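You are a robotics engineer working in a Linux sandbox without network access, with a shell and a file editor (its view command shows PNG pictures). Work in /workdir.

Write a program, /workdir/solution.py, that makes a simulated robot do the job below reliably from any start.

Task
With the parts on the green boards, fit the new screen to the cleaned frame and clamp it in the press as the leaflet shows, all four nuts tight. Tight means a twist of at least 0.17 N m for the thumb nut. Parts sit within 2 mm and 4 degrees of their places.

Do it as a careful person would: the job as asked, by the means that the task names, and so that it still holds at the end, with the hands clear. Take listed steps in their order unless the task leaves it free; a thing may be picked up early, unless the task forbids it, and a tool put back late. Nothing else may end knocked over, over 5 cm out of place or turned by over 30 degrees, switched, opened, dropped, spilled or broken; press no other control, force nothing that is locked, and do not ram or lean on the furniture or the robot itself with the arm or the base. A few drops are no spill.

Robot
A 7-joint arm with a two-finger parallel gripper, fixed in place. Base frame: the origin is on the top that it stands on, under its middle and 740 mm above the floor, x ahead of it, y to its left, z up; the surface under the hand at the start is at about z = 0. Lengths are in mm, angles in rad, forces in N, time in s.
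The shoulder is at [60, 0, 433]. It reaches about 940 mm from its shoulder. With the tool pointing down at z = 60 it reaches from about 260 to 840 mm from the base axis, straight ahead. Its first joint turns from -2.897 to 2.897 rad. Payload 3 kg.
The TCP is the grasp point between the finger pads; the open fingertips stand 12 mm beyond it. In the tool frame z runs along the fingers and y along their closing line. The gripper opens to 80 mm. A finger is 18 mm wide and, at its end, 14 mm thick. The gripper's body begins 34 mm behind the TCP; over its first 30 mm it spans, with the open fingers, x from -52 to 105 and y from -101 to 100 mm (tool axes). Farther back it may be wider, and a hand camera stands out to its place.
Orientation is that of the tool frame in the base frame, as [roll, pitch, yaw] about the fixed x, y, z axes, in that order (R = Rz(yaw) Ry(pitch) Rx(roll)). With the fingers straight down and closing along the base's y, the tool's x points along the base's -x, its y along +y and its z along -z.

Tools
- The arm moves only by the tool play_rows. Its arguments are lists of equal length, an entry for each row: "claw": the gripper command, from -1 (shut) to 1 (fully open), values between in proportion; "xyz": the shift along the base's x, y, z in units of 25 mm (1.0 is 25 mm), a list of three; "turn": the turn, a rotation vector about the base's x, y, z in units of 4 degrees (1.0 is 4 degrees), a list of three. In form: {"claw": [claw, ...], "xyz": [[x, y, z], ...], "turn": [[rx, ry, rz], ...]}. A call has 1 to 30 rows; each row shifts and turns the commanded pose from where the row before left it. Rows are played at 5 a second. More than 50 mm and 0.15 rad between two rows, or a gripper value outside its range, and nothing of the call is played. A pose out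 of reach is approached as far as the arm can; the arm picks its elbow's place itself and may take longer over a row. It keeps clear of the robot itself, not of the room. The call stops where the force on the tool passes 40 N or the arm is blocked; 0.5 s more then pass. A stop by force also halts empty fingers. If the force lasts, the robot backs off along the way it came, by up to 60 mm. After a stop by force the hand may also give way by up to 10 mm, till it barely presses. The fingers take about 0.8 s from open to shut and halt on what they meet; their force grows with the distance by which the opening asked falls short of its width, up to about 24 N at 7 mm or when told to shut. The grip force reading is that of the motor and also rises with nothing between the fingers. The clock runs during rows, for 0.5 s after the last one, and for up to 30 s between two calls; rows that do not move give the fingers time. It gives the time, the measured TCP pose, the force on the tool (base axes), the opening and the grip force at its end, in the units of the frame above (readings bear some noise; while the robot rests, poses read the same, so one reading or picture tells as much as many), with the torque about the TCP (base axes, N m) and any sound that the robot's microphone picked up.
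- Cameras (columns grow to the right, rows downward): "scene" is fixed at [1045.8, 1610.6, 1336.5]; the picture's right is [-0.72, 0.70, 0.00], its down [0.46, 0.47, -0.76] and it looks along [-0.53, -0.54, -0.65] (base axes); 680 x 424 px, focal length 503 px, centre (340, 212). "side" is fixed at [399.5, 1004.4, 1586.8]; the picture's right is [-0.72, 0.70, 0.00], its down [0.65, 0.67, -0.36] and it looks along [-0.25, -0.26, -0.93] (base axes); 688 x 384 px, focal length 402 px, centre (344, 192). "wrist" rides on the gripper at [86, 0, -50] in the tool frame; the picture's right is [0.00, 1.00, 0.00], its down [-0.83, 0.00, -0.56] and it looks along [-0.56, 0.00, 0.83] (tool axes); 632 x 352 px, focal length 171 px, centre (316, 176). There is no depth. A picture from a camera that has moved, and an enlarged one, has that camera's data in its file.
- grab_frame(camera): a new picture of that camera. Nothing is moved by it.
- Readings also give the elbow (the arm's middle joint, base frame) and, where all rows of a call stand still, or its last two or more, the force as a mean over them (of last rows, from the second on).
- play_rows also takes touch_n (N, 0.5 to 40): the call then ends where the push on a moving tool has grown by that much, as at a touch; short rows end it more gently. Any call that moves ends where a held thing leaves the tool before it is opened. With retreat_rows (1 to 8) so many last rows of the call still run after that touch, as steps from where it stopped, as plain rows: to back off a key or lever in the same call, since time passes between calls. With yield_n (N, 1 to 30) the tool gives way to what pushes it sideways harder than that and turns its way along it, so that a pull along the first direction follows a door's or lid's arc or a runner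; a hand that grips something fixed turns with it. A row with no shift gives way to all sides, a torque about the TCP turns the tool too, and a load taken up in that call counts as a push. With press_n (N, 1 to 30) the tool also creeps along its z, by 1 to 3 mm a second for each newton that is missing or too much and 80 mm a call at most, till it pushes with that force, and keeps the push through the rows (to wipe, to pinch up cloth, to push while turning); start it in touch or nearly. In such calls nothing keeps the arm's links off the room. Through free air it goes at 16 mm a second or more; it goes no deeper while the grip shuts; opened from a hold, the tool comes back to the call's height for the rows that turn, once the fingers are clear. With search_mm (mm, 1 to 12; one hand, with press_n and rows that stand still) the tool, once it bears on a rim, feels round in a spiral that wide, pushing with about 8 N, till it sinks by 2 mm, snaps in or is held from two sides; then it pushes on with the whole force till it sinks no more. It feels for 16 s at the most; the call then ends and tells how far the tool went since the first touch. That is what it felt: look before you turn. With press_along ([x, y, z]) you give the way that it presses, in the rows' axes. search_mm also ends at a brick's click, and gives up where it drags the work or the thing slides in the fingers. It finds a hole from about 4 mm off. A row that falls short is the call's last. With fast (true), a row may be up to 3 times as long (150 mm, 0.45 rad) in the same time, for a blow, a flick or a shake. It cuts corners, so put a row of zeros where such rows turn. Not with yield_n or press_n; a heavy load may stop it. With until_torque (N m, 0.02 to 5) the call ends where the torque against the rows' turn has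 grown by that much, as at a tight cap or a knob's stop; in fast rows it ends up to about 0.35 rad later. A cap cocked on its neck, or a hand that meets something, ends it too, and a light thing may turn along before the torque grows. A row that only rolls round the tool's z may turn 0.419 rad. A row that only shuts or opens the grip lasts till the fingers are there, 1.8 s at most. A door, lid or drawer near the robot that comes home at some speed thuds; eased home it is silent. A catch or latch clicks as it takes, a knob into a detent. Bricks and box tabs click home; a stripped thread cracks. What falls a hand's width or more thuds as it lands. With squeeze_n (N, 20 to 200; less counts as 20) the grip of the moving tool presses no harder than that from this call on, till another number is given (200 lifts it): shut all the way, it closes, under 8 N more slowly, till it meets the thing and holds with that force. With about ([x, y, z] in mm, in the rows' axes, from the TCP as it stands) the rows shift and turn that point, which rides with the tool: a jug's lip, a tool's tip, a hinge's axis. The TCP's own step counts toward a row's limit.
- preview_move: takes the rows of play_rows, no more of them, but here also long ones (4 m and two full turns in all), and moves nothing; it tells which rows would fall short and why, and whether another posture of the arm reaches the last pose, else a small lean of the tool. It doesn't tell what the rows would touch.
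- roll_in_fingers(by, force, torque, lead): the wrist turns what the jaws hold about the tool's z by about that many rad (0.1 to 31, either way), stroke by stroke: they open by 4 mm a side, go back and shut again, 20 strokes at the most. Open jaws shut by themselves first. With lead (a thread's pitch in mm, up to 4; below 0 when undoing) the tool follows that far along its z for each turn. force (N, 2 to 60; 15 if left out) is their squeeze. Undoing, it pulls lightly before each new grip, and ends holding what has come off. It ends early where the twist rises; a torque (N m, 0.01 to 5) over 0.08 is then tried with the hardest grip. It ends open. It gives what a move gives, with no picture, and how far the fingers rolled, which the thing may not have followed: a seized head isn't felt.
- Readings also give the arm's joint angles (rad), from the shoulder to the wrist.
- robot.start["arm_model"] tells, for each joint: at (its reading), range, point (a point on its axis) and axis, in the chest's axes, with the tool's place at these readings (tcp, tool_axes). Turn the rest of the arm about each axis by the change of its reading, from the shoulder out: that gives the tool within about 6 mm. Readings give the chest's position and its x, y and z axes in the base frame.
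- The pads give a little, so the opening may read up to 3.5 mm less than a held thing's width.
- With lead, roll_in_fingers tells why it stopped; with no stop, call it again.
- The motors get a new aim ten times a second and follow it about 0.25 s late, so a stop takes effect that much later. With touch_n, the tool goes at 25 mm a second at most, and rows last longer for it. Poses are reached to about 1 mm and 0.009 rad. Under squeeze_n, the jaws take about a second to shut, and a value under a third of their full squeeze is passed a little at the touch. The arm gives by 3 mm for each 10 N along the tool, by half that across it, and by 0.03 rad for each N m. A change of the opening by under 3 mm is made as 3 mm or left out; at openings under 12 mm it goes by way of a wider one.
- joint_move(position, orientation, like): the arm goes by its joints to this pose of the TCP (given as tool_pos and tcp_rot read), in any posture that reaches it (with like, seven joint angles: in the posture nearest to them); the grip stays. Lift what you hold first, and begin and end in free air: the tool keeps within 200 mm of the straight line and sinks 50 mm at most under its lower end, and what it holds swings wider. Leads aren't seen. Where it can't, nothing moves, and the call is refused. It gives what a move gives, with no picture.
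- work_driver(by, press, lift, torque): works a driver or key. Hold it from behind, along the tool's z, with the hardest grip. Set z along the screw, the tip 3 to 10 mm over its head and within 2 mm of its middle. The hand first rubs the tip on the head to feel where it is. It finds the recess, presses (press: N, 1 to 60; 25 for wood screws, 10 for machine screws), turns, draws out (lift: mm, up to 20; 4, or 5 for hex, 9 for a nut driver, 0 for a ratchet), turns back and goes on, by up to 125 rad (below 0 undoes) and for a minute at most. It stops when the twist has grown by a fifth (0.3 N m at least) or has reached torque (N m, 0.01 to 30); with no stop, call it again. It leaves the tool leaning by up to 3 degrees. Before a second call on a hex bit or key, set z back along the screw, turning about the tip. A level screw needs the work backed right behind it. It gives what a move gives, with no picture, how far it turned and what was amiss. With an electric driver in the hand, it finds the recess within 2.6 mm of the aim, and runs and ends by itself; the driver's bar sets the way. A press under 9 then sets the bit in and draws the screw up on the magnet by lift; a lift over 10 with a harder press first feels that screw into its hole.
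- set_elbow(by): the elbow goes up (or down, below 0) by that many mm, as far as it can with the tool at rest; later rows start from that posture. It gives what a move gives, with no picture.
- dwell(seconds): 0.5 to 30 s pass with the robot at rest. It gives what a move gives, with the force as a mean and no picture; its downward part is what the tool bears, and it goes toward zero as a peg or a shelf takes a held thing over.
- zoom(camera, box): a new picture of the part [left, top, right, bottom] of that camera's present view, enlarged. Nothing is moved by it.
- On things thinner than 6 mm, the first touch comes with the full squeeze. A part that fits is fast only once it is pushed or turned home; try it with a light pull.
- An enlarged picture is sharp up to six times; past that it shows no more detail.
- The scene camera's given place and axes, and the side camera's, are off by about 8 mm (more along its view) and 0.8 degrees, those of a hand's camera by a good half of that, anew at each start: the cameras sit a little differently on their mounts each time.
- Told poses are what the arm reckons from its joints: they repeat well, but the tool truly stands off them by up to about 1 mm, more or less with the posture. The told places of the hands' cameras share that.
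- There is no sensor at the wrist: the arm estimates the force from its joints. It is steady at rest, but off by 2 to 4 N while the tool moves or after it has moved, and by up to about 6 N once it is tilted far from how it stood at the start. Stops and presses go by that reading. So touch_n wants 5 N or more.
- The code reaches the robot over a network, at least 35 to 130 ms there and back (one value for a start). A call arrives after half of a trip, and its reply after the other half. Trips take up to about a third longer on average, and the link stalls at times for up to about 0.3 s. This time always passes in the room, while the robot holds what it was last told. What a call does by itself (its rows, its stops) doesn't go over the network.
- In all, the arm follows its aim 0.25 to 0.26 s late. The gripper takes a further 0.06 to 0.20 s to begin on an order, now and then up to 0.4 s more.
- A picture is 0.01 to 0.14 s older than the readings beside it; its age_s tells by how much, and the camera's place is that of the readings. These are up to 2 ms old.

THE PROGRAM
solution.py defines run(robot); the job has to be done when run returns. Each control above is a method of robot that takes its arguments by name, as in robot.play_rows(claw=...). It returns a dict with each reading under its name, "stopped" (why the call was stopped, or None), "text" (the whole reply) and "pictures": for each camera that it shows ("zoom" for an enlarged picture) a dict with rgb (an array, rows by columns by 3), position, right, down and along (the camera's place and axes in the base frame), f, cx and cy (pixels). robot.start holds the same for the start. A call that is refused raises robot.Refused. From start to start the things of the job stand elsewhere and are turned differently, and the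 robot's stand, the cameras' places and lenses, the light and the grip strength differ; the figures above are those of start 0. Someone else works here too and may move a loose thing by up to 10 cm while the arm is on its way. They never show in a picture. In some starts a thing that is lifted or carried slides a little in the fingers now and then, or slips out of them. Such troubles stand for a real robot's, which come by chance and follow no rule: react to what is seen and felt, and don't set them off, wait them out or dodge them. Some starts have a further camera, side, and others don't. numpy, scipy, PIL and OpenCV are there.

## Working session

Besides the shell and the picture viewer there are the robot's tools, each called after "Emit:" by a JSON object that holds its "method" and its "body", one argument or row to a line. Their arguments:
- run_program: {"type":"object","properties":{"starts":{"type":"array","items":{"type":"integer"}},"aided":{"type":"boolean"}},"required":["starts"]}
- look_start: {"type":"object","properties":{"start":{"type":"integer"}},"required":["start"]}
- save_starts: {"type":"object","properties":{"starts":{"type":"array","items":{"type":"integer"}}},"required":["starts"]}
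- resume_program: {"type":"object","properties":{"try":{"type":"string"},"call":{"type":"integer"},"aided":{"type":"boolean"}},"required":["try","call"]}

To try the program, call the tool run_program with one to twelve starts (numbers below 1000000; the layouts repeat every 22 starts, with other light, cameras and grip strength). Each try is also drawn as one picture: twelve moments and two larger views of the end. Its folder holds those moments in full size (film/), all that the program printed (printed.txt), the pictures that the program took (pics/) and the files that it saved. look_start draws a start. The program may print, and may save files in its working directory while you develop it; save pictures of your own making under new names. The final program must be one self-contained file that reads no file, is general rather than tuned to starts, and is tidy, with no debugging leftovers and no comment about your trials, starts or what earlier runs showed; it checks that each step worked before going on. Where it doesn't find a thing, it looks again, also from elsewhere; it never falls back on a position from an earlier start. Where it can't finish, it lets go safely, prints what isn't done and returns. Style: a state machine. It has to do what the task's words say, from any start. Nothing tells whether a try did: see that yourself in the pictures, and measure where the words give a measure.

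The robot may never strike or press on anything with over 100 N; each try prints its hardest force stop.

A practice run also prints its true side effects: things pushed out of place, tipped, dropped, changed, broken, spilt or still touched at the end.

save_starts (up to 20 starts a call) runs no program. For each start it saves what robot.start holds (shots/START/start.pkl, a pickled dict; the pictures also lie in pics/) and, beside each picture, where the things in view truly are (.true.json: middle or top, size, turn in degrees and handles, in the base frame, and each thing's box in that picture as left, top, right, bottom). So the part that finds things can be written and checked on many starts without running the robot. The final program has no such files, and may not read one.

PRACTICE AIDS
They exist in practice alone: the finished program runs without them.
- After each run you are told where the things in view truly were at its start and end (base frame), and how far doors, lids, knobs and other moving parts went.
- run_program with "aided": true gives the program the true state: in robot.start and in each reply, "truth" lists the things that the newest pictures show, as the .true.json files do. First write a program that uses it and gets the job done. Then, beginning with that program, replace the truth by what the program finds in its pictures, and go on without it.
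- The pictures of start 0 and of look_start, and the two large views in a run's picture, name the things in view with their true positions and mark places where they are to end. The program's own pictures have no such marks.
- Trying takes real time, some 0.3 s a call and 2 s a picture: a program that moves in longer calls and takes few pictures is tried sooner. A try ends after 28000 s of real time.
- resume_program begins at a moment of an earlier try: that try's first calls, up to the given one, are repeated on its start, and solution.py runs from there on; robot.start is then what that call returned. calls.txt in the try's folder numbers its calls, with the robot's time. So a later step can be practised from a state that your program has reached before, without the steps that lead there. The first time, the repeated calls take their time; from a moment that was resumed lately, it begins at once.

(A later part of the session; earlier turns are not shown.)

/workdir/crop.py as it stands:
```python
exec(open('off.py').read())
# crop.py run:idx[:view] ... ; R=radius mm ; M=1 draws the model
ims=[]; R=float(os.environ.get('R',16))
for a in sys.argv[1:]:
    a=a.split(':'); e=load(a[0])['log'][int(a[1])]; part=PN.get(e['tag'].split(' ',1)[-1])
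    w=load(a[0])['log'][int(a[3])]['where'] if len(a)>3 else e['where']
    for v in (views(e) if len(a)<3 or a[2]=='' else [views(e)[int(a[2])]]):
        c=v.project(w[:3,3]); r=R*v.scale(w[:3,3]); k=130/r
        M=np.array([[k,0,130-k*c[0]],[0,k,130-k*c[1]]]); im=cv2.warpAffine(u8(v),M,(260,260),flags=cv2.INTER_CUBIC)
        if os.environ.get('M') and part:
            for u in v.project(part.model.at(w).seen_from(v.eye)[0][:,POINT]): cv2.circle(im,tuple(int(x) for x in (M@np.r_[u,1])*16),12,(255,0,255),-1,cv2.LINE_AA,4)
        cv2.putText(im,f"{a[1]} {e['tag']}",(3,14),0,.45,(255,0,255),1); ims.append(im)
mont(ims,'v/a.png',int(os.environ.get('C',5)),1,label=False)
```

```bash
cd /workdir; ./S 049_start85 0 730 | grep -v "in state\|leads\|slide" | cut -c1-150
```

```text
   4 L0     press? -103 0.90 0.72 0.79 [ 223.3 -564.4   16.2] -45.081783110928505
  44 L1   survey 16
  61 L1   press [ 219.4 -567.9   13.4] -45.09031554814548
  61 L1   STEP 0 plate park
  68 L1   examine plate [ 393.0 -786.7   24.2] -> [ 390.0 -777.8   33.3] tilt 0 belief 0.43 T[,1.0,-2.2,-3.3] t1 y0
  77 L2   examine plate [ 390.0 -777.8   33.3] -> [ 389.6 -780.1   35.9] tilt 0 belief 0.44 T[,1.4,,0.1,-5.9] t1 y0
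  77 L3   plan plate cost 4.8 w 22 gap 4 [ 1.0 -1.1  9.7] lean 35 35
  78 L3     spot [107.9 268.4 -13.4] tilt 0
  82 L3     pre [-0.1  1.5  1.3] belief 0.13 T[,1.5,-1.5,-5.9] t1 y0
  82 L4   >> Trouble: the plate isn't where it was
  90 L4   examine plate [ 389.6 -780.1   35.9] -> [ 390.3 -776.8   33.9] tilt 0 belief 0.52 T[,0.7,-3.2,-3.9] t1 y1
  90 L5   plan plate cost 5.2 w 22 gap 4 [ 0.2 -1.4  9.7] lean 35 35
  91 L5     spot [107.9 268.4 -13.4] tilt 0
  94 L5     pre [ 0.6 -1.5 -0.1] belief 0.18 T[,0.1,-1.6,-3.9] t1 y1
  96 L6     at [ 0.6 -0.1  0.3] [0.5 1.2 0.4]
  97 L6     shut 21.0 [ 0.6 -0.2  0.3] [0.3 1.5 0.5]
 103 L6     down [ 0.2 -0.4  4.8] [1.2 1.6 1.7]
 117 L7   around [ 390.3 -776.8   33.9] 5
 117 L7   STEP 0 end stop 
 124 L7   examine end stop [ 191.8 -256.2    8.5] -> [ 193.4 -250.7   11.7] tilt 0 belief 0.74 T[-0.4,-2.3,-2.7] t0 y0
 124 L8   plan end stop cost 0.0 w 16 gap 4 [ 0.0  0.0 13.5] lean 0 0
 129 L8     pre [-2.8 -0.5  0.1] belief 0.76 T[,2.4,-1.8,-2.7] t0 y0
 129 L9   >> Trouble: the end stop isn't where it was
 137 L9   examine end stop [ 193.4 -250.7   11.7] -> [ 192.5 -250.9   11.5] tilt 0 belief 0.73 T[,0.5,-2.1,-2.5] t0 y0
 137 L10  plan end stop cost 0.1 w 50 gap 4 [ 0.0 -0.0 13.5] lean 0 0
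 143 L10    pre [1.1 0.4 0.4] belief 0.34 T[-0.6,-2.5,-2.5] t0 y0
 145 L11    at [ 0.1 -0.3 -0.1] [-0.4  1.2  0.8]
 146 L11    shut 48.7 [ 0.1 -0.3 -0.2] [-0.4  1.3  1.0]
 151 L11    hand [ 0.1 -0.0  0.2 -0.1 -1.8  0.0] share 0.61 T[,2.5,-0.7,-2.9] t0 y0
 156 L12    above [-0.2 -0.2  8.7  0.0  0.1  0.0] least 0.0
 158 L12    down True [-1.0  0.5  8.7  0.0  0.1  0.0] [ 0.1  1.0 -0.4]
 159 L12    STOP play_rows stopped in row 10: it sank and bears again, or is held from two sides; the commanded pose is now the measured one
 160 L12    search [ 3.1 -1.1  1.9  0.3  0.1 -0.1] [-0.2  0.6  1.0]
 162 L12    hand [-0.0 -0.0  0.0  0.0 -0.2 -0.0] share 0.69 T[,1.7,-0.9,-2.8] t1 y0
 170 L13    above [-0.2 -0.2  8.7  0.1  0.2 -0.1] least 0.0
 172 L13    down True [-0.1 -0.1  8.8  0.1 -0.2 -0.1] [-0.3  0.2  0.8]
 173 L13    STOP play_rows stopped in row 10: it sank and bears again, or is held from two sides; the commanded pose is now the measured one
 174 L13    search [ 3.9 -1.1  1.8  0.2  0.3  0.1] [0.0 0.2 1.2]
 176 L13    hand [-0.0  0.0 -0.0  0.1 -0.2 -0.0] share 0.70 T[,2.1,-0.7,-2.5] t1 y0
 182 L14    above [ 0.2 -0.3  8.7  0.2  0.1 -0.1] least 0.0
 184 L14    down True [-0.3  0.2  8.6  0.0 -0.2 -0.1] [-0.1  0.1  0.1]
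 185 L14    STOP play_rows stopped in row 10: it sank and bears again, or is held from two sides; the commanded pose is now the measured one
 186 L14    search [ 3.3 -0.8  1.8  0.3  0.5 -0.2] [0.5 0.3 1.4]
 188 L14    hand [-0.0 -0.0 -0.0  0.0 -0.0 -0.0] share 0.69 T[,1.9,-0.8,-3.0] t1 y0
 192 L15    above [ 0.3  0.1  8.7 -0.1  0.3 -0.2] least 0.0
 194 L15    down True [-0.2  0.2  8.6 -0.1  0.3 -0.2] [ 0.3 -0.1  1.3]
 195 L15    STOP play_rows stopped in row 10: it sank and bears again, or is held from two sides; the commanded pose is now the measured one
 196 L15    search [ 3.7 -0.7  1.8  0.2  0.5  0.0] [0.9 0.5 1.4]
 197 L15  >> Trouble: the end stop doesn't go into its place
 203 L15    down [-0.1 -0.7  5.7] [-0.2  0.4  1.5]
 224 L16  around [ 219.4 -567.9   13.4] 9
 231 L16  examine end stop [ 324.3 -378.0    7.6] -> [ 328.1 -378.0   12.5] tilt 0 belief 0.72 T[-2.1,-2.0,-3.5] t0 y0
 231 L17  plan end stop cost 0.0 w 16 gap 4 [ 0.0  0.0 13.5] lean 0 0
 236 L17    pre [-1.9  1.0 -0.0] belief 0.39 T[-0.3,-3.0,-3.5] t0 y0
 238 L18    at [ 0.2 -0.2 -0.1] [0.4 0.4 1.1]
 239 L18    shut 14.7 [ 0.4 -0.2 -0.2] [0.5 0.4 1.2]
 244 L18    hand [ -7.2   1.2  14.6  -0.6 -25.9  -1.2] share 0.34 T[-5.8,-7.1,11.0] t0 y-1
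 244 L19  >> Trouble: the end stop has turned in the fingers
 248 L19  >> Trouble: the part has left the fingers
 268 L20  around [ 333.0 -370.5    0.0] 9
 275 L20  examine end stop [ 267.5 -318.7    8.5] -> [ 267.9 -315.0    4.7] tilt 0 belief 0.65 T[-1.9,-2.0,,4.3] t180 y0
 275 L21  plan end stop cost 0.1 w 50 gap 4 [-0.0  0.0 13.5] lean 0 0
 280 L21    pre [0.6 1.9 0.4] belief 0.18 T[-2.5,-3.9,,4.3] t180 y0
 284 L22    at [ 0.1 -0.4  0.2] [0.5 1.5 0.7]
 285 L22    shut 48.7 [ 0.2 -0.2  0.2] [0.2 1.5 0.9]
 288 L22    unwound [-1.1 -0.1  0.1  2.7  0.0  0.5 -2.1]
 291 L22    hand [ 4.9  1.5  1.1  0.4 -2.2 -0.2] share 0.67 T[,0.9,-2.3,,4.3] t180 y0
 301 L23    above [ 0.7  0.3  9.0 -0.2 -0.2 -0.1] least 0.0
 303 L23    down True [ 0.4 -0.4  1.6  0.2  0.2 -0.1] [0.4 0.9 2.3]
 305 L23    search [-0.1 -2.2  1.3 -0.1 -0.1  0.1] [ 2.3 -0.4  4.5]
 317 L23  check end stop [-1.5 -1.2  1.4 -0.2 -1.1  0.0] belief 0.70 T[-1.1,-2.5,,6.1] t180 y0
 317 L24  STEP 1 end stop 
 324 L24  examine end stop [ 129.8 -406.0   15.2] -> [ 128.9 -400.4   15.8] tilt 0 belief 0.69 T[,0.1,-1.6,-1.8] t0 y0
 324 L25  plan end stop cost 2.7 w 16 gap 4 [-0.0 -0.0 13.5] lean 0 0
 329 L25    pre [ 0.4  0.5 -0.3] belief 0.13 T[-0.3,-2.1,-1.8] t0 y0
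 329 L26  >> Trouble: the end stop isn't where it was
 339 L26  examine end stop [ 128.9 -400.4   15.8] -> [ 132.1 -401.6   17.1] tilt 0 belief 0.77 T[-3.1,-0.4,-3.1] t0 y0
 339 L27  plan end stop cost 6.2 w 16 gap 2 [ 0.0  4.0 13.5] lean 0 0
 344 L27    pre [ 0.3  0.2 -0.2] belief 0.10 T[-3.4,-0.6,-3.1] t0 y0
 344 L28  >> Trouble: the end stop isn't where it was
 353 L28  examine end stop [ 132.1 -401.6   17.1] -> [ 126.6 -404.3   16.8] tilt 0 belief 0.69 T[,2.4,,2.3,-2.8] t0 y0
 353 L29  plan end stop cost 0.3 w 50 gap 4 [ 0.0 -0.0 13.5] lean 0 0
 358 L29    pre [-1.7  1.3 -0.0] belief 0.31 T[,4.2,,1.1,-2.8] t0 y0
 362 L30    at [-0.6 -0.3  0.0] [0.0 2.1 0.7]
 363 L30    shut 48.7 [-0.5 -0.2  0.0] [0.0 2.1 0.8]
 368 L30    hand [ 0.0  0.1  0.5  1.0 -6.1 -0.6] share 0.80 T[,1.4,-1.0,-2.7] t4 y0
 377 L31    above [-0.1 -0.2  8.5 -0.0  0.1 -0.0] least 0.0
 379 L31    down True [-0.1 -0.3  8.5 -0.2  0.0  0.1] [0.1 1.8 1.0]
 380 L31    STOP play_rows stopped in row 10: it sank and bears again, or is held from two sides; the commanded pose is now the measured one
 381 L31    search [ 2.9 -1.8  1.7  0.1  0.6 -0.0] [-0.8  1.0  1.5]
 383 L31    hand [ 0.0  0.1 -0.0 -0.0  0.0  0.0] share 0.79 T[,1.9,-0.6,-2.4] t1 y0
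 391 L32    above [-0.3  0.1  8.7 -0.0  0.2  0.0] least 0.0
 395 L32    down True [-0.3  0.0  8.5  0.1 -0.3  0.0] [-0.2  1.1  0.5]
 396 L32    STOP play_rows stopped in row 10: it sank and bears again, or is held from two sides; the commanded pose is now the measured one
 397 L32    search [ 2.9 -1.7  1.7  0.1 -0.1  0.1] [-0.8  0.8  1.7]
 399 L32    hand [-0.0  0.0 -0.0 -0.0 -0.0  0.0] share 0.79 T[,1.0,-0.9,-3.1] t2 y0
 403 L33    above [ 0.2  0.3  8.6 -0.3  0.3  0.1] least 0.0
 405 L33    down True [-0.7 -0.0  8.3  0.1  0.3  0.0] [0.3 1.8 1.0]
 406 L33    STOP play_rows stopped in row 10: it sank and bears again, or is held from two sides; the commanded pose is now the measured one
 407 L33    search [ 3.3 -1.8  1.8  0.2  0.3  0.0] [-0.6  0.5  1.8]
 409 L33    hand [ 0.0  0.1 -0.0 -0.0  0.0  0.0] share 0.80 T[,1.4,-0.4,-2.7] t2 y0
 419 L34    above [ 0.5  0.2  8.6 -0.2  0.0 -0.0] least 0.0
 421 L34    down True [-0.1  0.2  8.8 -0.2  0.0 -0.0] [ 0.0 -0.5  0.7]
 422 L34    STOP play_rows stopped in row 10: it sank and bears again, or is held from two sides; the commanded pose is now the measured one
 423 L34    search [ 3.2 -1.7  1.9  0.1  0.2  0.1] [-0.3  0.8  0.6]
 424 L34  >> Trouble: the end stop doesn't go into its place
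 430 L34    down [-0.1 -0.4  3.7] [-0.1  2.5  2.2]
 452 L35  around [ 219.4 -567.9   13.4] 9
 459 L35  examine end stop [ 168.6 -491.7   17.5] -> [ 170.7 -509.6   17.5] tilt 1 belief 0.43 T[-6.7,-6.4,,3.5] t180 y0
 466 L36  examine end stop [ 170.7 -509.6   17.5] -> [ 162.7 -513.2   17.4] tilt 0 belief 0.71 T[,1.3,-2.8,,3.6] t180 y0
 473 L37  examine end stop [ 332.5 -488.2    7.6] -> [ 333.0 -486.5   11.2] tilt 0 belief 0.73 T[,1.0,-1.5,-2.2] t0 y0
 473 L38  plan end stop cost 0.0 w 16 gap 4 [-0.0 -0.0 13.5] lean 0 0
 478 L38    pre [-0.5  0.6 -0.0] belief 0.11 T[,1.4,-2.1,-2.2] t0 y0
 478 L39  >> Trouble: the end stop isn't where it was
 486 L39  examine end stop [ 333.0 -486.5   11.2] -> [ 335.2 -486.1   12.6] tilt 2 belief 0.64 T[-1.2,-1.9,-3.6] t0 y0
 486 L40  plan end stop cost 0.2 w 50 gap 4 [ 0.0 -0.0 13.5] lean 2 0
 491 L40    pre [-0.6 -0.9  0.2] belief 0.12 T[-0.6,-1.0,-3.6] t0 y0
 491 L41  >> Trouble: the end stop isn't where it was
 499 L41  examine end stop [ 335.2 -486.1   12.6] -> [ 330.7 -487.4   13.3] tilt 0 belief 0.68 T[,3.3,-0.6,-4.3] t0 y0
 499 L42  plan end stop cost 3.9 w 16 gap 4 [-0.0 -0.0 14.9] lean 0 0
 505 L42    pre [ 1.2  0.4 -0.1] belief 0.37 T[,2.1,-1.0,-4.3] t0 y0
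 509 L43    at [0.2 0.4 0.0] [-1.1  1.2  0.9]
 510 L43    shut 0.0 [ 1.1  0.0 -2.5] [-1.9  0.6  5.1]
 510 L43  >> Trouble: the fingers didn't shut on the end stop
 519 L43  examine end stop [ 330.7 -487.4   13.3] -> [ 328.5 -490.6   10.6] tilt 50 belief 0.61 T[,2.5,,2.6,-3.6] t50 y0
 519 L44  plan end stop cost 17.2 w 50 gap 4 [-8.4  0.0  9.3] lean 5 5
 520 L44    spot [-36.2 220.4 -13.4] tilt 50
 524 L44    pre [-1.7  0.2  0.4] belief 0.43 T[,4.2,,2.4,-3.6] t50 y0
 529 L45    at [-0.0  0.4  0.7] [ 0.0 -0.4  0.3]
 530 L45    shut 49.0 [-0.1  0.4  0.6] [ 0.1 -0.3  0.4]
 537 L45    down [ 0.1 -0.5  3.6] [ 0.0 -0.6  1.8]
 547 L45  examine end stop [ 349.9 -386.7    7.0] -> [ 347.4 -386.0   10.0] tilt 50 belief 0.56 T[,2.6,,2.0,-3.0] t50 y0
 547 L46  plan end stop cost 9.2 w 50 gap 4 [-1.4  0.0 14.4] lean 43 8
 552 L46    pre [-0.3  1.2  0.1] belief 0.44 T[,2.9,,0.8,-3.0] t50 y0
 555 L47    at [-0.1 -0.4 -0.1] [ 0.6 -0.3 -0.1]
 556 L47    shut 48.7 [-0.2 -0.4  0.1] [ 0.6 -0.4  0.0]
 561 L47    hand [ 0.8  0.1  1.1  0.3 -1.3 -0.2] share 0.56 T[,2.0,-0.8,-2.1] t0 y0
 563 L48    above [-0.3 -0.0  8.5 -0.1  0.0 -0.2] least 0.0
 565 L48    down True [ 0.6 -0.4  8.1 -0.1  0.0 -0.2] [0.1 0.0 0.4]
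 566 L48    STOP play_rows stopped in row 10: it sank and bears again, or is held from two sides; the commanded pose is now the measured one
 567 L48    search [-3.1  1.5  1.2  0.0 -0.6  0.0] [-1.1 -0.2  1.5]
 580 L48  check end stop [ 2.1  1.1 -0.0 -0.5 -0.1 -0.1] belief 0.22 T[,0.4,,2.3,-0.9] t0 y0
 587 L49  check end stop [-1.6  1.2 -0.1  0.3 -1.6 -0.0] belief 0.23 T[,0.4,,2.3,-0.9] t0 y0
 587 L50  >> Trouble: the end stop isn't seated
 594 L50  examine end stop [ 273.6 -622.3   14.9] -> [ 270.5 -619.7   17.2] tilt 0 belief 0.81 T[,3.5,-0.3,-3.2] t0 y0
 594 L51  plan end stop cost 2.0 w 50 gap 4 [ 0.0 -0.0 13.5] lean 0 0
 599 L51    pre [-0.1  0.3  0.4] belief 0.34 T[,3.6,-0.6,-3.2] t0 y0
 604 L52    at [-0.2 -0.5 -0.1] [-0.1  1.8  0.0]
 605 L52    shut 48.7 [-0.4  0.6  0.0] [2.0 3.5 0.9]
 610 L52    hand [ 0.2  0.0  0.3  0.1 -1.1 -0.1] share 0.55 T[,2.0,-1.4,-3.0] t0 y0
 620 L53    above [-0.3  0.2  9.1  0.1  0.2  0.1] least 0.0
 622 L53    down True [-0.0 -1.1  9.2  0.0  0.2  0.1] [-1.4  0.5  0.2]
 623 L53    STOP play_rows stopped in row 10: it sank and bears again, or is held from two sides; the commanded pose is now the measured one
 624 L53    search [ 4.9 -1.4  2.0  0.1  0.1  0.2] [-0.7 -0.3  1.7]
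 626 L53    hand [-0.0  0.0 -0.0 -0.0 -0.2 -0.0] share 0.59 T[,2.7,-1.3,-3.1] t1 y0
 636 L54    above [-0.3  0.4  8.9  0.0  0.1 -0.4] least 0.0
 638 L54    down True [ 0.7 -0.7  9.0  0.0  0.1  0.0] [0.9 1.0 2.3]
 639 L54    STOP play_rows stopped in row 10: it sank and bears again, or is held from two sides; the commanded pose is now the measured one
 640 L54    search [ 4.3 -1.4  2.1  0.0  0.3  0.2] [0.1 0.6 1.2]
 642 L54    hand [-1.5  1.5  1.0  0.2 -1.0  0.1] share 0.72 T[,0.3,-1.1,-2.6] t1 y0
 646 L55    above [ 0.3 -0.1  8.1 -0.1  0.3  0.0] least 0.0
 648 L55    down True [-0.4  0.2  7.9 -0.0  0.2  0.0] [-0.1  0.3  0.7]
 649 L55    STOP play_rows stopped in row 10: it sank and bears again, or is held from two sides; the commanded pose is now the measured one
 650 L55    search [ 2.5 -2.8  1.3  0.4 -0.1  0.0] [ 0.0 -0.5  1.6]
 662 L55  check end stop [ 1.3 -1.4 -1.3  1.1  1.2 -0.2] belief 0.27 T[,0.4,,2.3,-0.9] t0 y0
 662 L56  STEP 2 frame 
 669 L56  examine frame [ 487.0 -688.7   12.9] -> [ 481.7 -686.3   22.4] tilt 0 belief 0.78 T[,3.3,,0.3,-5.4] t0 y179
 669 L57  plan frame cost 2.4 w 60 gap 4 [-11.7   0.0  11.2] lean 8 8
 674 L57    pre [-2.0  1.1  0.0] belief 0.17 T[,5.3,-0.8,-5.4] t0 y179
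 674 L58  >> Trouble: the frame isn't where it was
 682 L58  examine frame [ 481.7 -686.3   22.4] -> [ 481.6 -686.4   22.0] tilt 0 belief 0.71 T[,3.4,,0.4,-5.0] t0 y179
 682 L59  plan frame cost 8.4 w 60 gap 4 [-11.7   0.0  11.2] lean 8 8
 686 L59    pre [-2.2  1.3 -0.0] belief 0.16 T[,5.5,-0.9,-5.0] t0 y179
 686 L60  >> Trouble: the frame isn't where it was
 694 L60  examine frame [ 481.6 -686.4   22.0] -> [ 481.6 -686.0   22.5] tilt 0 belief 0.78 T[,3.4,,0.0,-5.5] t0 y179
 694 L61  plan frame cost 8.6 w 60 gap 4 [-3.1  0.0 10.6] lean 16 16
 698 L61    pre [-0.9 -0.3 -1.5] belief 0.05 T[,4.4,,0.3,-5.5] t0 y-178
 698 L62  >> Trouble: the frame isn't where it was
 706 L62  examine frame [ 481.6 -686.0   22.5] -> [ 481.7 -686.0   22.3] tilt 0 belief 0.79 T[,3.3,,0.0,-5.3] t0 y179
 706 L63  plan frame cost 14.7 w 60 gap 4 [-3.1  0.0 10.6] lean 16 16
 710 L63    pre [-1.6  0.8 -0.2] belief 0.06 T[,4.9,-0.7,-5.2] t0 y179
 710 L64  >> Trouble: the frame isn't where it was
 718 L64  examine frame [ 481.7 -686.0   22.3] -> [ 481.5 -686.0   22.2] tilt 0 belief 0.63 T[,3.5,,0.0,-5.2] t0 y179
 718 L65  plan frame cost 19.0 w 60 gap 4 [-11.7   0.0  11.2] lean 8 8
 723 L65    pre [-0.2 -0.3 -0.2] belief 0.35 T[,3.7,,0.3,-5.1] t0 y179
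 725 L66    at [-0.2 -0.2 -0.2] [ 0.1  0.6 -0.4]
 726 L66    shut 58.9 [-0.5 -0.0 -0.0] [ 0.2  1.2 -0.6]
 727 L66    STOP play_rows stopped in row 3: the held thing left the tool; the commanded pose is now the measured one
 727 L66  >> Trouble: the part has left the fingers
```

```bash
cd /workdir; R=36 C=6 M=0 python3 crop.py 049_start30:11 049_start85:20 049_start79:9 049_start79:18; cat src/f_recognition.py | sed -n 1,100p; ls runs/049_start85/pics | head -70 | tr '\n' ' '
```

```text
# ----------------------------------------------------------------------------------------------
# Telling the parts: roughly in the pictures of a survey, closely in pictures from near by.
# ----------------------------------------------------------------------------------------------

FREE, LEVEL = (30, 30, 30, 1, 1, 1), (30, 30, 30, 0.002, 0.002, 1)


def colour_share(model, view, boxes=()):
    """How well the least fitting colour of a model's skin is borne out by a picture."""
    skin = model.seen_from(view.eye, boxes)[1]
    skin = skin[view.contains(view.project(skin[:, POINT]))]
    if not len(skin):
        return 0.0
    seen = view.sample(view.project(skin[:, POINT])[None])
    groups = {colour: skin[:, COLOUR] == colour for colour in set(skin[:, COLOUR])}
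    return min(likeness(seen, colour)[0, group].mean() for colour, group in groups.items() if group.mean() > 0.04)


def colour_at(points, views, colour):
    return np.mean([likeness(view.sample(view.project(points)[None]), colour).mean() for view in views])


def credence(part, where, views, boxes=()):
    """How well pictures bear out a part at a pose. Each picture may be a little off."""
    total = 0.0
    for view in views:
        reach = max(0.3, 1.2 / view.scale(where[:3, 3]))
        near, share = fit(part.model, where, [view], reach * np.array([2, 1.5, 1]), (0.5,) * 3 + (0.01,) * 3, boxes)
        total += share * (1 + 2 * colour_share(part.model.at(near), view, boxes)) / 3
    return total / len(views)


def recognise(part, views, near):
    """The likeliest pose of a part near a point, and its credence."""
    step = np.clip(part.radius / 12, 0.6, 3.5)
    coarse, fine = step * np.array([2.5, 2, 1.5, 1.5, 1]), (min(step, 1.5), 1, 0.8, 0.6)
    spans, turning = (8 + 0.2 * part.radius,) * 2 + (8,), np.clip(np.degrees(2 * step / part.radius), 5, 12)

    def tried(start, first, then):
        where, _ = fit(part.model, fit(part.model, start, views, coarse, first)[0], views, fine, then)
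        return credence(part, where, views) * (1.15 if then is LEVEL else 1 if where[2, 2] > -0.5 else 0.85), where

    resting = [found for rest in part.rests
               for found in search(part.model, views, pose(near), part.turns_at(rest, turning), spans, step, 3)]
    leaning = search(part.model, views, pose(near), part.leaning_turns(turning), spans, 1.3 * step, 4)
    results = [tried(where, LEVEL, LEVEL) for _, where in resting]
    results += [tried(where, first, FREE) for _, where in resting[:1] + leaning for first in (LEVEL, FREE)]
    _, best = max(results, key=lambda result: result[0])
    results += [tried(best @ twin, LEVEL, LEVEL if abs(wrap(tilt(best @ twin), 90)) < 0.5 else FREE) for twin in part.twins]
    score, best = max(results, key=lambda result: result[0])
    return best @ turn(X, 180) if part is SLEEVE and best[2, 2] < 0 else best, score


class Survey:
    """Pictures of the bench from above, and hunches of where parts are in them.

    It covers what lies within reach of a middle. If it is astray, it is made for a part that has
    left its place and may lie anyhow.
    """

    CELL = 2.0

    def __init__(self, views, middle, reach, astray):
        self.views, self.astray = views, astray
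        self.clouds = relief(views, np.arange(-6, 64, 2.0), 2)
        self.cells = np.float32(grid(*(np.arange(c - reach, c + reach, self.CELL) for c in middle[:2]), 10))
        self.ranked = {}

    def colour_map(self, colour):
        corner = self.cells[0, 0]
        to_bench = np.array([[self.CELL, 0, corner[0]], [0, self.CELL, corner[1]], [0, 0, 1]])
        total = np.float32((0, 0.5))
        for view in self.views:
            seen = np.dstack([likeness(view.image.blurred(-1), colour), np.ones(view.size[::-1])]).astype("f4")
            total = total + cv2.warpPerspective(seen, view.homography(corner[2]) @ to_bench, self.cells.shape[1::-1],
                                                flags=cv2.INTER_LINEAR | cv2.WARP_INVERSE_MAP)
        return total[..., 0] / total[..., 1]

    def bare_top(self):
        """Points of the largest white part of the bench."""
        cells = self.cells[::3, ::3] * (1, 1, 0)
        seen = [np.where(view.contains(view.project(cells)), view.sample(view.project(cells), 2).min(2), 0)
                for view in self.views]
        light = np.sum(seen, 0) / np.maximum(np.count_nonzero(seen, 0), 1)
        white = cv2.erode(np.uint8(light > 0.83 * np.percentile(light, 97)), np.ones((5, 5), "u1"))
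        labels = cv2.connectedComponents(white)[1]
        return cells[labels == 1 + np.bincount(labels.ravel())[1:].argmax()]

    def height_map(self, low, high):
        points = np.vstack(self.clouds)
        index = np.round((points[(points[:, 2] > low) & (points[:, 2] < high)] - self.cells[0, 0]) / self.CELL)
        index = index[((index[:, :2] >= 0) & (index[:, :2] < self.cells.shape[1::-1])).all(1)].astype(int)
        result = np.zeros(self.cells.shape[:2], "f4")
        result[index[:, 1], index[:, 0]] = 1
        return result

    def spots(self, part, at_home):
        """Places that show the sign of a part."""
000_scene.json 000_scene.png 000_side.json 000_side.png 000_wrist.json 000_wrist.png 001_zoom.json 001_zoom.png 003_zoom.json 003_zoom.png 004_zoom.json 004_zoom.png 007_zoom.json 007_zoom.png 009_zoom.json 009_zoom.png 012_zoom.json 012_zoom.png 014_zoom.json 014_zoom.png 016_zoom.json 016_zoom.png 019_zoom.json 019_zoom.png 021_zoom.json 021_zoom.png 024_zoom.json 024_zoom.png 026_zoom.json 026_zoom.png 028_zoom.json 028_zoom.png 031_zoom.json 031_zoom.png 033_zoom.json 033_zoom.png 035_zoom.json 035_zoom.png 038_zoom.json 038_zoom.png 040_zoom.json 040_zoom.png 042_zoom.json 042_zoom.png 045_zoom.json 045_zoom.png 047_zoom.json 047_zoom.png 049_zoom.json 049_zoom.png 051_zoom.json 051_zoom.png 055_zoom.json 055_zoom.png 057_zoom.json 057_zoom.png 060_zoom.json 060_zoom.png 062_zoom.json 062_zoom.png 067_zoom.json 067_zoom.png 069_zoom.json 069_zoom.png 071_zoom.json 071_zoom.png 075_zoom.json 075_zoom.png 077_zoom.json 077_zoom.png 
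```

View /workdir/v/a.png

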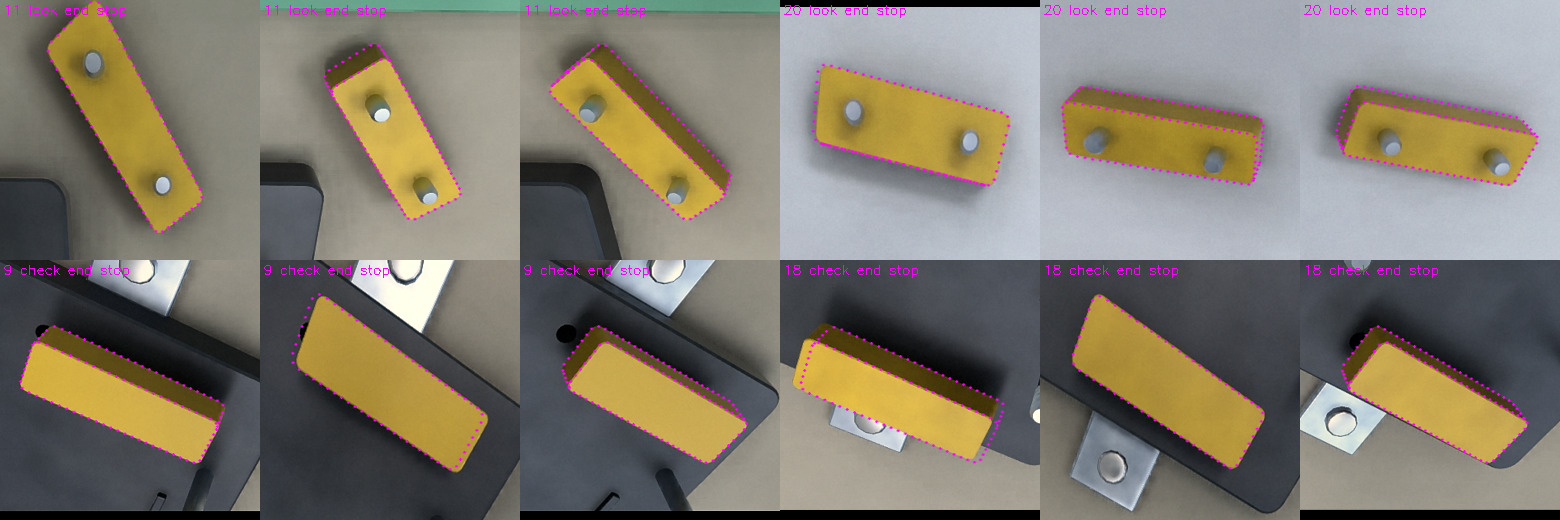

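```bash
cd /workdir; cat src/e_fitting.py; sed -n 1,133p src/d_vision.py
```

```text
def shade(image):
    """The picture on a scale on which a shadow counts for less than a change of colour."""
    return np.log(image + 40) @ np.float32(2.5 * np.eye(3) - 0.5)


def match_edges(view, edges, reach):
    """Looks across each edge sample, reach mm either way, for an edge in the picture.

    Gives the samples that are in the picture, the normals of the planes through the eye that
    hold the edges found, and how clear those edges are (0 to 1).
    """
    pixels = view.project(edges[:, POINT])
    inside = view.contains(pixels, 4)
    edges, pixels = edges[inside], pixels[inside]
    points = edges[:, POINT]
    if not len(points):
        return points, points, np.zeros(0)
    tangent = unit(view.project(points + 0.01 * edges[:, TANGENT]) - pixels)
    normal = tangent[:, ::-1] * (1, -1)
    outward = view.project(points + 0.01 * edges[:, OUTWARD]) - pixels
    normal *= np.where((outward * normal).sum(1) < 0, -1, 1)[:, None]
    span = max(reach * view.scale(points.mean(0)), 1.5)
    step = max(span / 10, 0.5)
    offsets = step * np.arange(-round(span / step) - 2, round(span / step) + 3)
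    line = pixels[:, None] + offsets[:, None] * normal[:, None]
    left, middle, right = (view.sample(line + 2 * k * step * tangent[:, None], 0.8 * step) for k in (-1, 0, 1))
    profile = (left + middle + right) / 3
    slope = profile[:, :-2] - profile[:, 2:]
    steepness = np.linalg.norm(slope, axis=2) * np.where(edges[:, CONTRAST, None] * slope.sum(2) < 0, -1, 1)
    peak = steepness[:, 1:-1] >= np.maximum(np.maximum(steepness[:, :-2], steepness[:, 2:]), 0)
    strength = peak * np.linalg.norm(shade(profile[:, 1:-3]) - shade(profile[:, 3:-1]), axis=2)
    rows, best = np.arange(len(points)), (np.sqrt(strength) * (1 - 0.6 * (offsets[2:-2] / span) ** 2)).argmax(1)
    before, top, after = (steepness[rows, best + i] for i in range(3))
    found = offsets[best + 2] + step * np.clip(0.5 * (before - after) / np.minimum(before - 2 * top + after, -1e-6), -1, 1)
    noise = 0.03 + np.linalg.norm(shade(left[rows, best + 2]) - shade(right[rows, best + 2]), axis=1) / 2
    clarity = strength[rows, best] ** 2 / (strength[rows, best] ** 2 + noise ** 2)
    depth = -((pixels - view.centre) * normal).sum(1) - found
    return points, unit(np.c_[normal, depth / view.f]) @ view.camera[:3, :3].T, clarity


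def edge_equations(view, model, reach, boxes=()):
    """The model's edge samples, their planes, their distances from those, and weights."""
    points, planes, clarity = match_edges(view, model.seen_from(view.eye, boxes)[0], reach)
    errors = ((points - view.eye) * planes).sum(1)
    tolerance = max(reach / 2, 0.8 / view.scale(points.mean(0))) if len(points) else 1.0
    return points, planes, errors, clarity / (1 + (errors / tolerance) ** 2) ** 2


def lever(points, planes, about):
    """How the distances from the planes change with a step of the points about a place."""
    return np.c_[planes, np.cross(points - about, planes)]


def fit(model, start, views, reaches, leeway=(30, 30, 30, 1, 1, 1), boxes=()):
    """Fits a model to pictures. Leeway is how far, in mm and rad, it is likely to be from start.

    Gives the pose and the share of its edges that the pictures bear out.
    """
    where, spring = start, np.diag(1 / np.array(leeway, float) ** 2)
    for reach in reaches:
        matrix, pull, weights = np.zeros((6, 6)), np.zeros(6), []
        placed = model.at(where)
        for view in views:
            points, planes, errors, weight = edge_equations(view, placed, reach, boxes)
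            change = lever(points, planes, where[:3, 3])
            matrix += change.T @ (change * weight[:, None]) / reach ** 2
            pull -= change.T @ (weight * errors) / reach ** 2
            weights.extend(weight)
        damping = np.diag([0.1, 0.1, 0.1, 10, 10, 10])
        where = moved(where, np.linalg.solve(matrix + spring + damping, pull + spring @ difference(start, where)))
    return where, np.sum(weights) / max(len(weights), 10)


def feature_maps(view, points, step, colours):
    """Edge directions and colours of a picture, at a level grid of points."""
    pixels = view.project(points)
    image = view.sample(pixels, 0.5 * step * view.scale(points.mean((0, 1))))
    shades, thirds = shade(image), np.full(3, 1 / 3, "f4")
    slope = (cv2.Sobel(shades, -1, 1, 0) + 1j * cv2.Sobel(shades, -1, 0, 1)) / 8
    either, signed = slope ** 2 @ thirds, slope @ thirds
    either, signed = either / (abs(either) + 0.03 ** 2), signed / (abs(signed) + 0.03)
    maps = [either.real, either.imag, signed.real, signed.imag] + [likeness(image, c) for c in colours]
    inside = view.contains(pixels)
    return [cv2.GaussianBlur(np.float32(m * inside), (0, 0), 0.7) for m in maps]


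def search(model, views, frame, turns, spans, step, count=4):
    """The best poses of a model, with their scores, among the given turns and all shifts of up
    to spans along the axes of a frame whose z points to the cameras' side."""
    colours = np.unique(model.skin[model.skin[:, COLOUR] >= 0, COLOUR])
    nx, ny, nz = (int(np.ceil(span / step)) for span in spans)
    rim = int(1.3 * np.linalg.norm(model.edges[:, POINT], axis=1).max() / step) + 2
    cells = [step * np.arange(-n - rim, n + rim + 1) for n in (nx, ny)]
    heights = step * np.arange(-nz, nz + 1)
    windows = []
    for view in views:
        maps = np.array([feature_maps(view, place(frame, grid(*cells, z)), step, colours) for z in heights])
        windows.append(np.lib.stride_tricks.sliding_window_view(maps, (2 * ny + 1, 2 * nx + 1), (2, 3)))
    results = []
    for turned in turns:
        placed, total = model.at(turned), 0
        for view, window in zip(views, windows):
            eye = place(inverse(frame), view.eye)

            def flat(points):
                return (eye + (points - eye) * eye[2] / (eye[2] - points[:, 2:]))[:, :2] / step

            edges, skin = (rows[::len(rows) // 70 + 1] for rows in placed.seen_from(eye))
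            spots = flat(edges[:, POINT])
            normal = unit(flat(edges[:, POINT] + 0.01 * edges[:, TANGENT]) - spots) @ (-1j, 1)
            normal *= np.sign((((flat(edges[:, POINT] + 0.01 * edges[:, OUTWARD]) - spots) @ (1, 1j)) / normal).real)
            signed = edges[:, CONTRAST] != 0
            wanted = np.where(signed, -edges[:, CONTRAST] * normal, normal ** 2) / max(len(edges), 1)
            channels = np.r_[2 * signed, 2 * signed + 1, 4 + np.searchsorted(colours, skin[:, COLOUR])]
            weights = np.r_[wanted.real, wanted.imag, np.full(len(skin), 0.5 / max(len(skin), 1))]
            columns, rows = np.clip(np.round(np.r_[spots, spots, flat(skin[:, POINT])]), -rim, rim).astype(int).T + rim
            total = total + np.einsum("s,hsyx->hyx", np.float32(weights), window[:, channels, rows, columns])
        k, j, i = np.unravel_index(total.argmax(), total.shape)
        results.append((total.max() / len(views), frame @ shift((i - nx) * step, (j - ny) * step, heights[k]) @ turned))
    best = []
    for score, where in sorted(results, key=lambda result: -result[0]):
        apart = (difference(where, other) for _, other in best)
        if len(best) < count and all(np.linalg.norm(d[:3]) > 4 * step or np.linalg.norm(d[3:]) > 0.35 for d in apart):
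            best.append((score, where))
    return best


# ----------------------------------------------------------------------------------------------
# Pictures: projection, colours, heights from several views, and the fitting of models.
# ----------------------------------------------------------------------------------------------

class Image:
    """The pixels of a picture, and the gains that balance its white."""

    def __init__(self, rgb, white):
        self.rgb, self.white = np.asarray(rgb, "u1"), np.float32(white)

    def balanced(self):
        return cv2.transform(np.float32(self.rgb), np.diag(1 / self.white))

    @functools.lru_cache(maxsize=15)
    def blurred(self, level):
        return cv2.GaussianBlur(self.balanced(), (0, 0), 2 ** (level / 2))


class View:
    """A picture with the pose of the camera, and of the tool that carried it."""

    def __init__(self, picture, camera, tool, white):
        self.image = Image(picture["rgb"], white)
        self.size = np.array(self.image.rgb.shape[1::-1])
        self.f = picture["f"]
        self.centre = np.array([picture["cx"], picture["cy"]]) - 0.5
        self.camera, self.tool = camera, tool

    @property
    def eye(self):
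        return self.camera[:3, 3]

    def within(self, frame):
        """The same picture, with its camera told in another frame."""
        other = copy.copy(self)
        other.camera = inverse(frame) @ self.camera
        return other

    def project(self, points):
        local = (points - self.eye) @ self.camera[:3, :3]
        return local[..., :2] / np.maximum(local[..., 2:], 1e-3) * self.f + self.centre

    def rays(self, pixels):
        flat = (pixels - self.centre) / self.f
        return np.concatenate([flat, np.ones_like(flat[..., :1])], -1) @ self.camera[:3, :3].T

    def at_height(self, pixels, z):
        rays = self.rays(pixels)
        return self.eye + rays * ((z - self.eye[2]) / np.minimum(rays[..., 2], -1e-3))[..., None]

    def contains(self, pixels, margin=0):
        inside = (pixels >= margin) & (pixels <= self.size - 1 - margin)
        return inside[..., 0] & inside[..., 1]

    def scale(self, point):
        """Pixels to a millimetre at a point."""
        return self.f / max((point - self.eye) @ self.camera[:3, 2], 1.0)

    def sample(self, pixels, sigma=0.7):
        image = self.image.blurred(min(max(round(2 * np.log2(sigma)), -1), 7))
        return cv2.remap(image, pixels.astype("f4"), None, cv2.INTER_LINEAR, borderMode=cv2.BORDER_REPLICATE)

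    def homography(self, z):
        """From a level plane at height z to the picture."""
        lens = np.array([[self.f, 0, self.centre[0]], [0, self.f, self.centre[1]], [0, 0, 1]])
        return lens @ self.camera[:3, :3].T @ np.c_[X, Y, z * Z - self.eye]


def likeness(image, colour):
    """How well, from 0 to 1, the pixels of a white-balanced picture pass for a colour."""
    def above(values, low, high):
        return np.clip((values - low) / (high - low), 0, 1)

    hue, saturation, value = np.moveaxis(cv2.cvtColor(np.float32(image), cv2.COLOR_RGB2HSV), -1, 0)
    if colour in (DARK, GLASS, NOT_GLASS):
        dark = above(value, 120, 80) * above(saturation * value, 40, 25)
        glass = np.maximum(dark, above(abs(hue - 220), 35, 25) * above(saturation, 0.15, 0.25))
        return {DARK: dark, GLASS: glass, NOT_GLASS: 1 - glass}[colour]
    if colour == GREY:
        return above(saturation, 0.45, 0.3)
    if colour == PALE:
        return above(value, 55, 95) * above(saturation, 0.28, 0.18)
    middle, width = {YELLOW: (48, 11), ORANGE: (24, 7), RED: (0, 10), GREEN: (150, 18), BLUE: (210, 15)}[colour]
    vivid = above(saturation, 0.2, 0.3) if colour == GREEN else above(saturation, 0.28, 0.42)
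    return above(abs(wrap(hue - middle)), width + 6, width) * vivid * above(value, 25, 45)


def white_of(picture):
    """The gains that turn the bench's white into a grey of 200."""
    pixels = picture["rgb"].reshape(-1, 3).astype(float)
    light = pixels.min(1)
    low, high = np.percentile(light, (85, 97))
    return np.median(pixels[(light >= low) & (light <= high)], 0) / 200


def relief(views, heights, shrink):
    """Points on the edges that the views agree on, found by sweeping a level plane."""
    size = tuple(views[0].size // shrink)
    small = np.array([[1, 0, 0.5 - shrink / 2], [0, 1, 0.5 - shrink / 2], [0, 0, shrink]])
    details = []
    for view in views:
        image = np.log(cv2.resize(view.image.balanced(), size, interpolation=cv2.INTER_AREA) + 20)
        details.append(cv2.GaussianBlur(image, (0, 0), 0.7) - cv2.GaussianBlur(image, (0, 0), 1.6))

    def window(image):
        return cv2.blur(cv2.transform(image, np.ones((1, 3), "f4")), (5, 5))

    points = []
    for view, detail in zip(views, details):
        energy = window(detail * detail)
        sharp = cv2.transform(detail * detail, np.ones((1, 3), "f4"))
        floor = max(4 * np.median(sharp), 1e-4)
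        rows, columns = np.nonzero((sharp > floor) & (energy > floor))
        gaps = [np.linalg.norm(other.eye - view.eye) for other in views]
        others = np.argsort(gaps)[1:6]
        score = np.empty((len(heights), len(rows)), "f4")
        for i, z in enumerate(heights):
            back, agreement = np.linalg.inv(small @ view.homography(z)), []
            for k in others:
                warped = cv2.warpPerspective(details[k], small @ views[k].homography(z) @ back, size,
                                             flags=cv2.INTER_LINEAR | cv2.WARP_INVERSE_MAP)
                both = (energy + window(warped * warped))[rows, columns]
                agreement.append(2 * window(warped * detail)[rows, columns] / both)
            score[i] = np.sort(agreement, 0)[-2:].mean(0)
        best = score.argmax(0)
        apart = abs(np.arange(len(heights))[:, None] - best) > 3
        sure = (score.max(0) > 0.75) & (score.max(0) > np.where(apart, score, -1).max(0) + 0.15)
        sure &= best < len(heights) - 1
        pixels = (np.c_[columns, rows][sure] + 0.5) * shrink - 0.5
        points.append(view.at_height(pixels, heights[best[sure]]))
    return points
```

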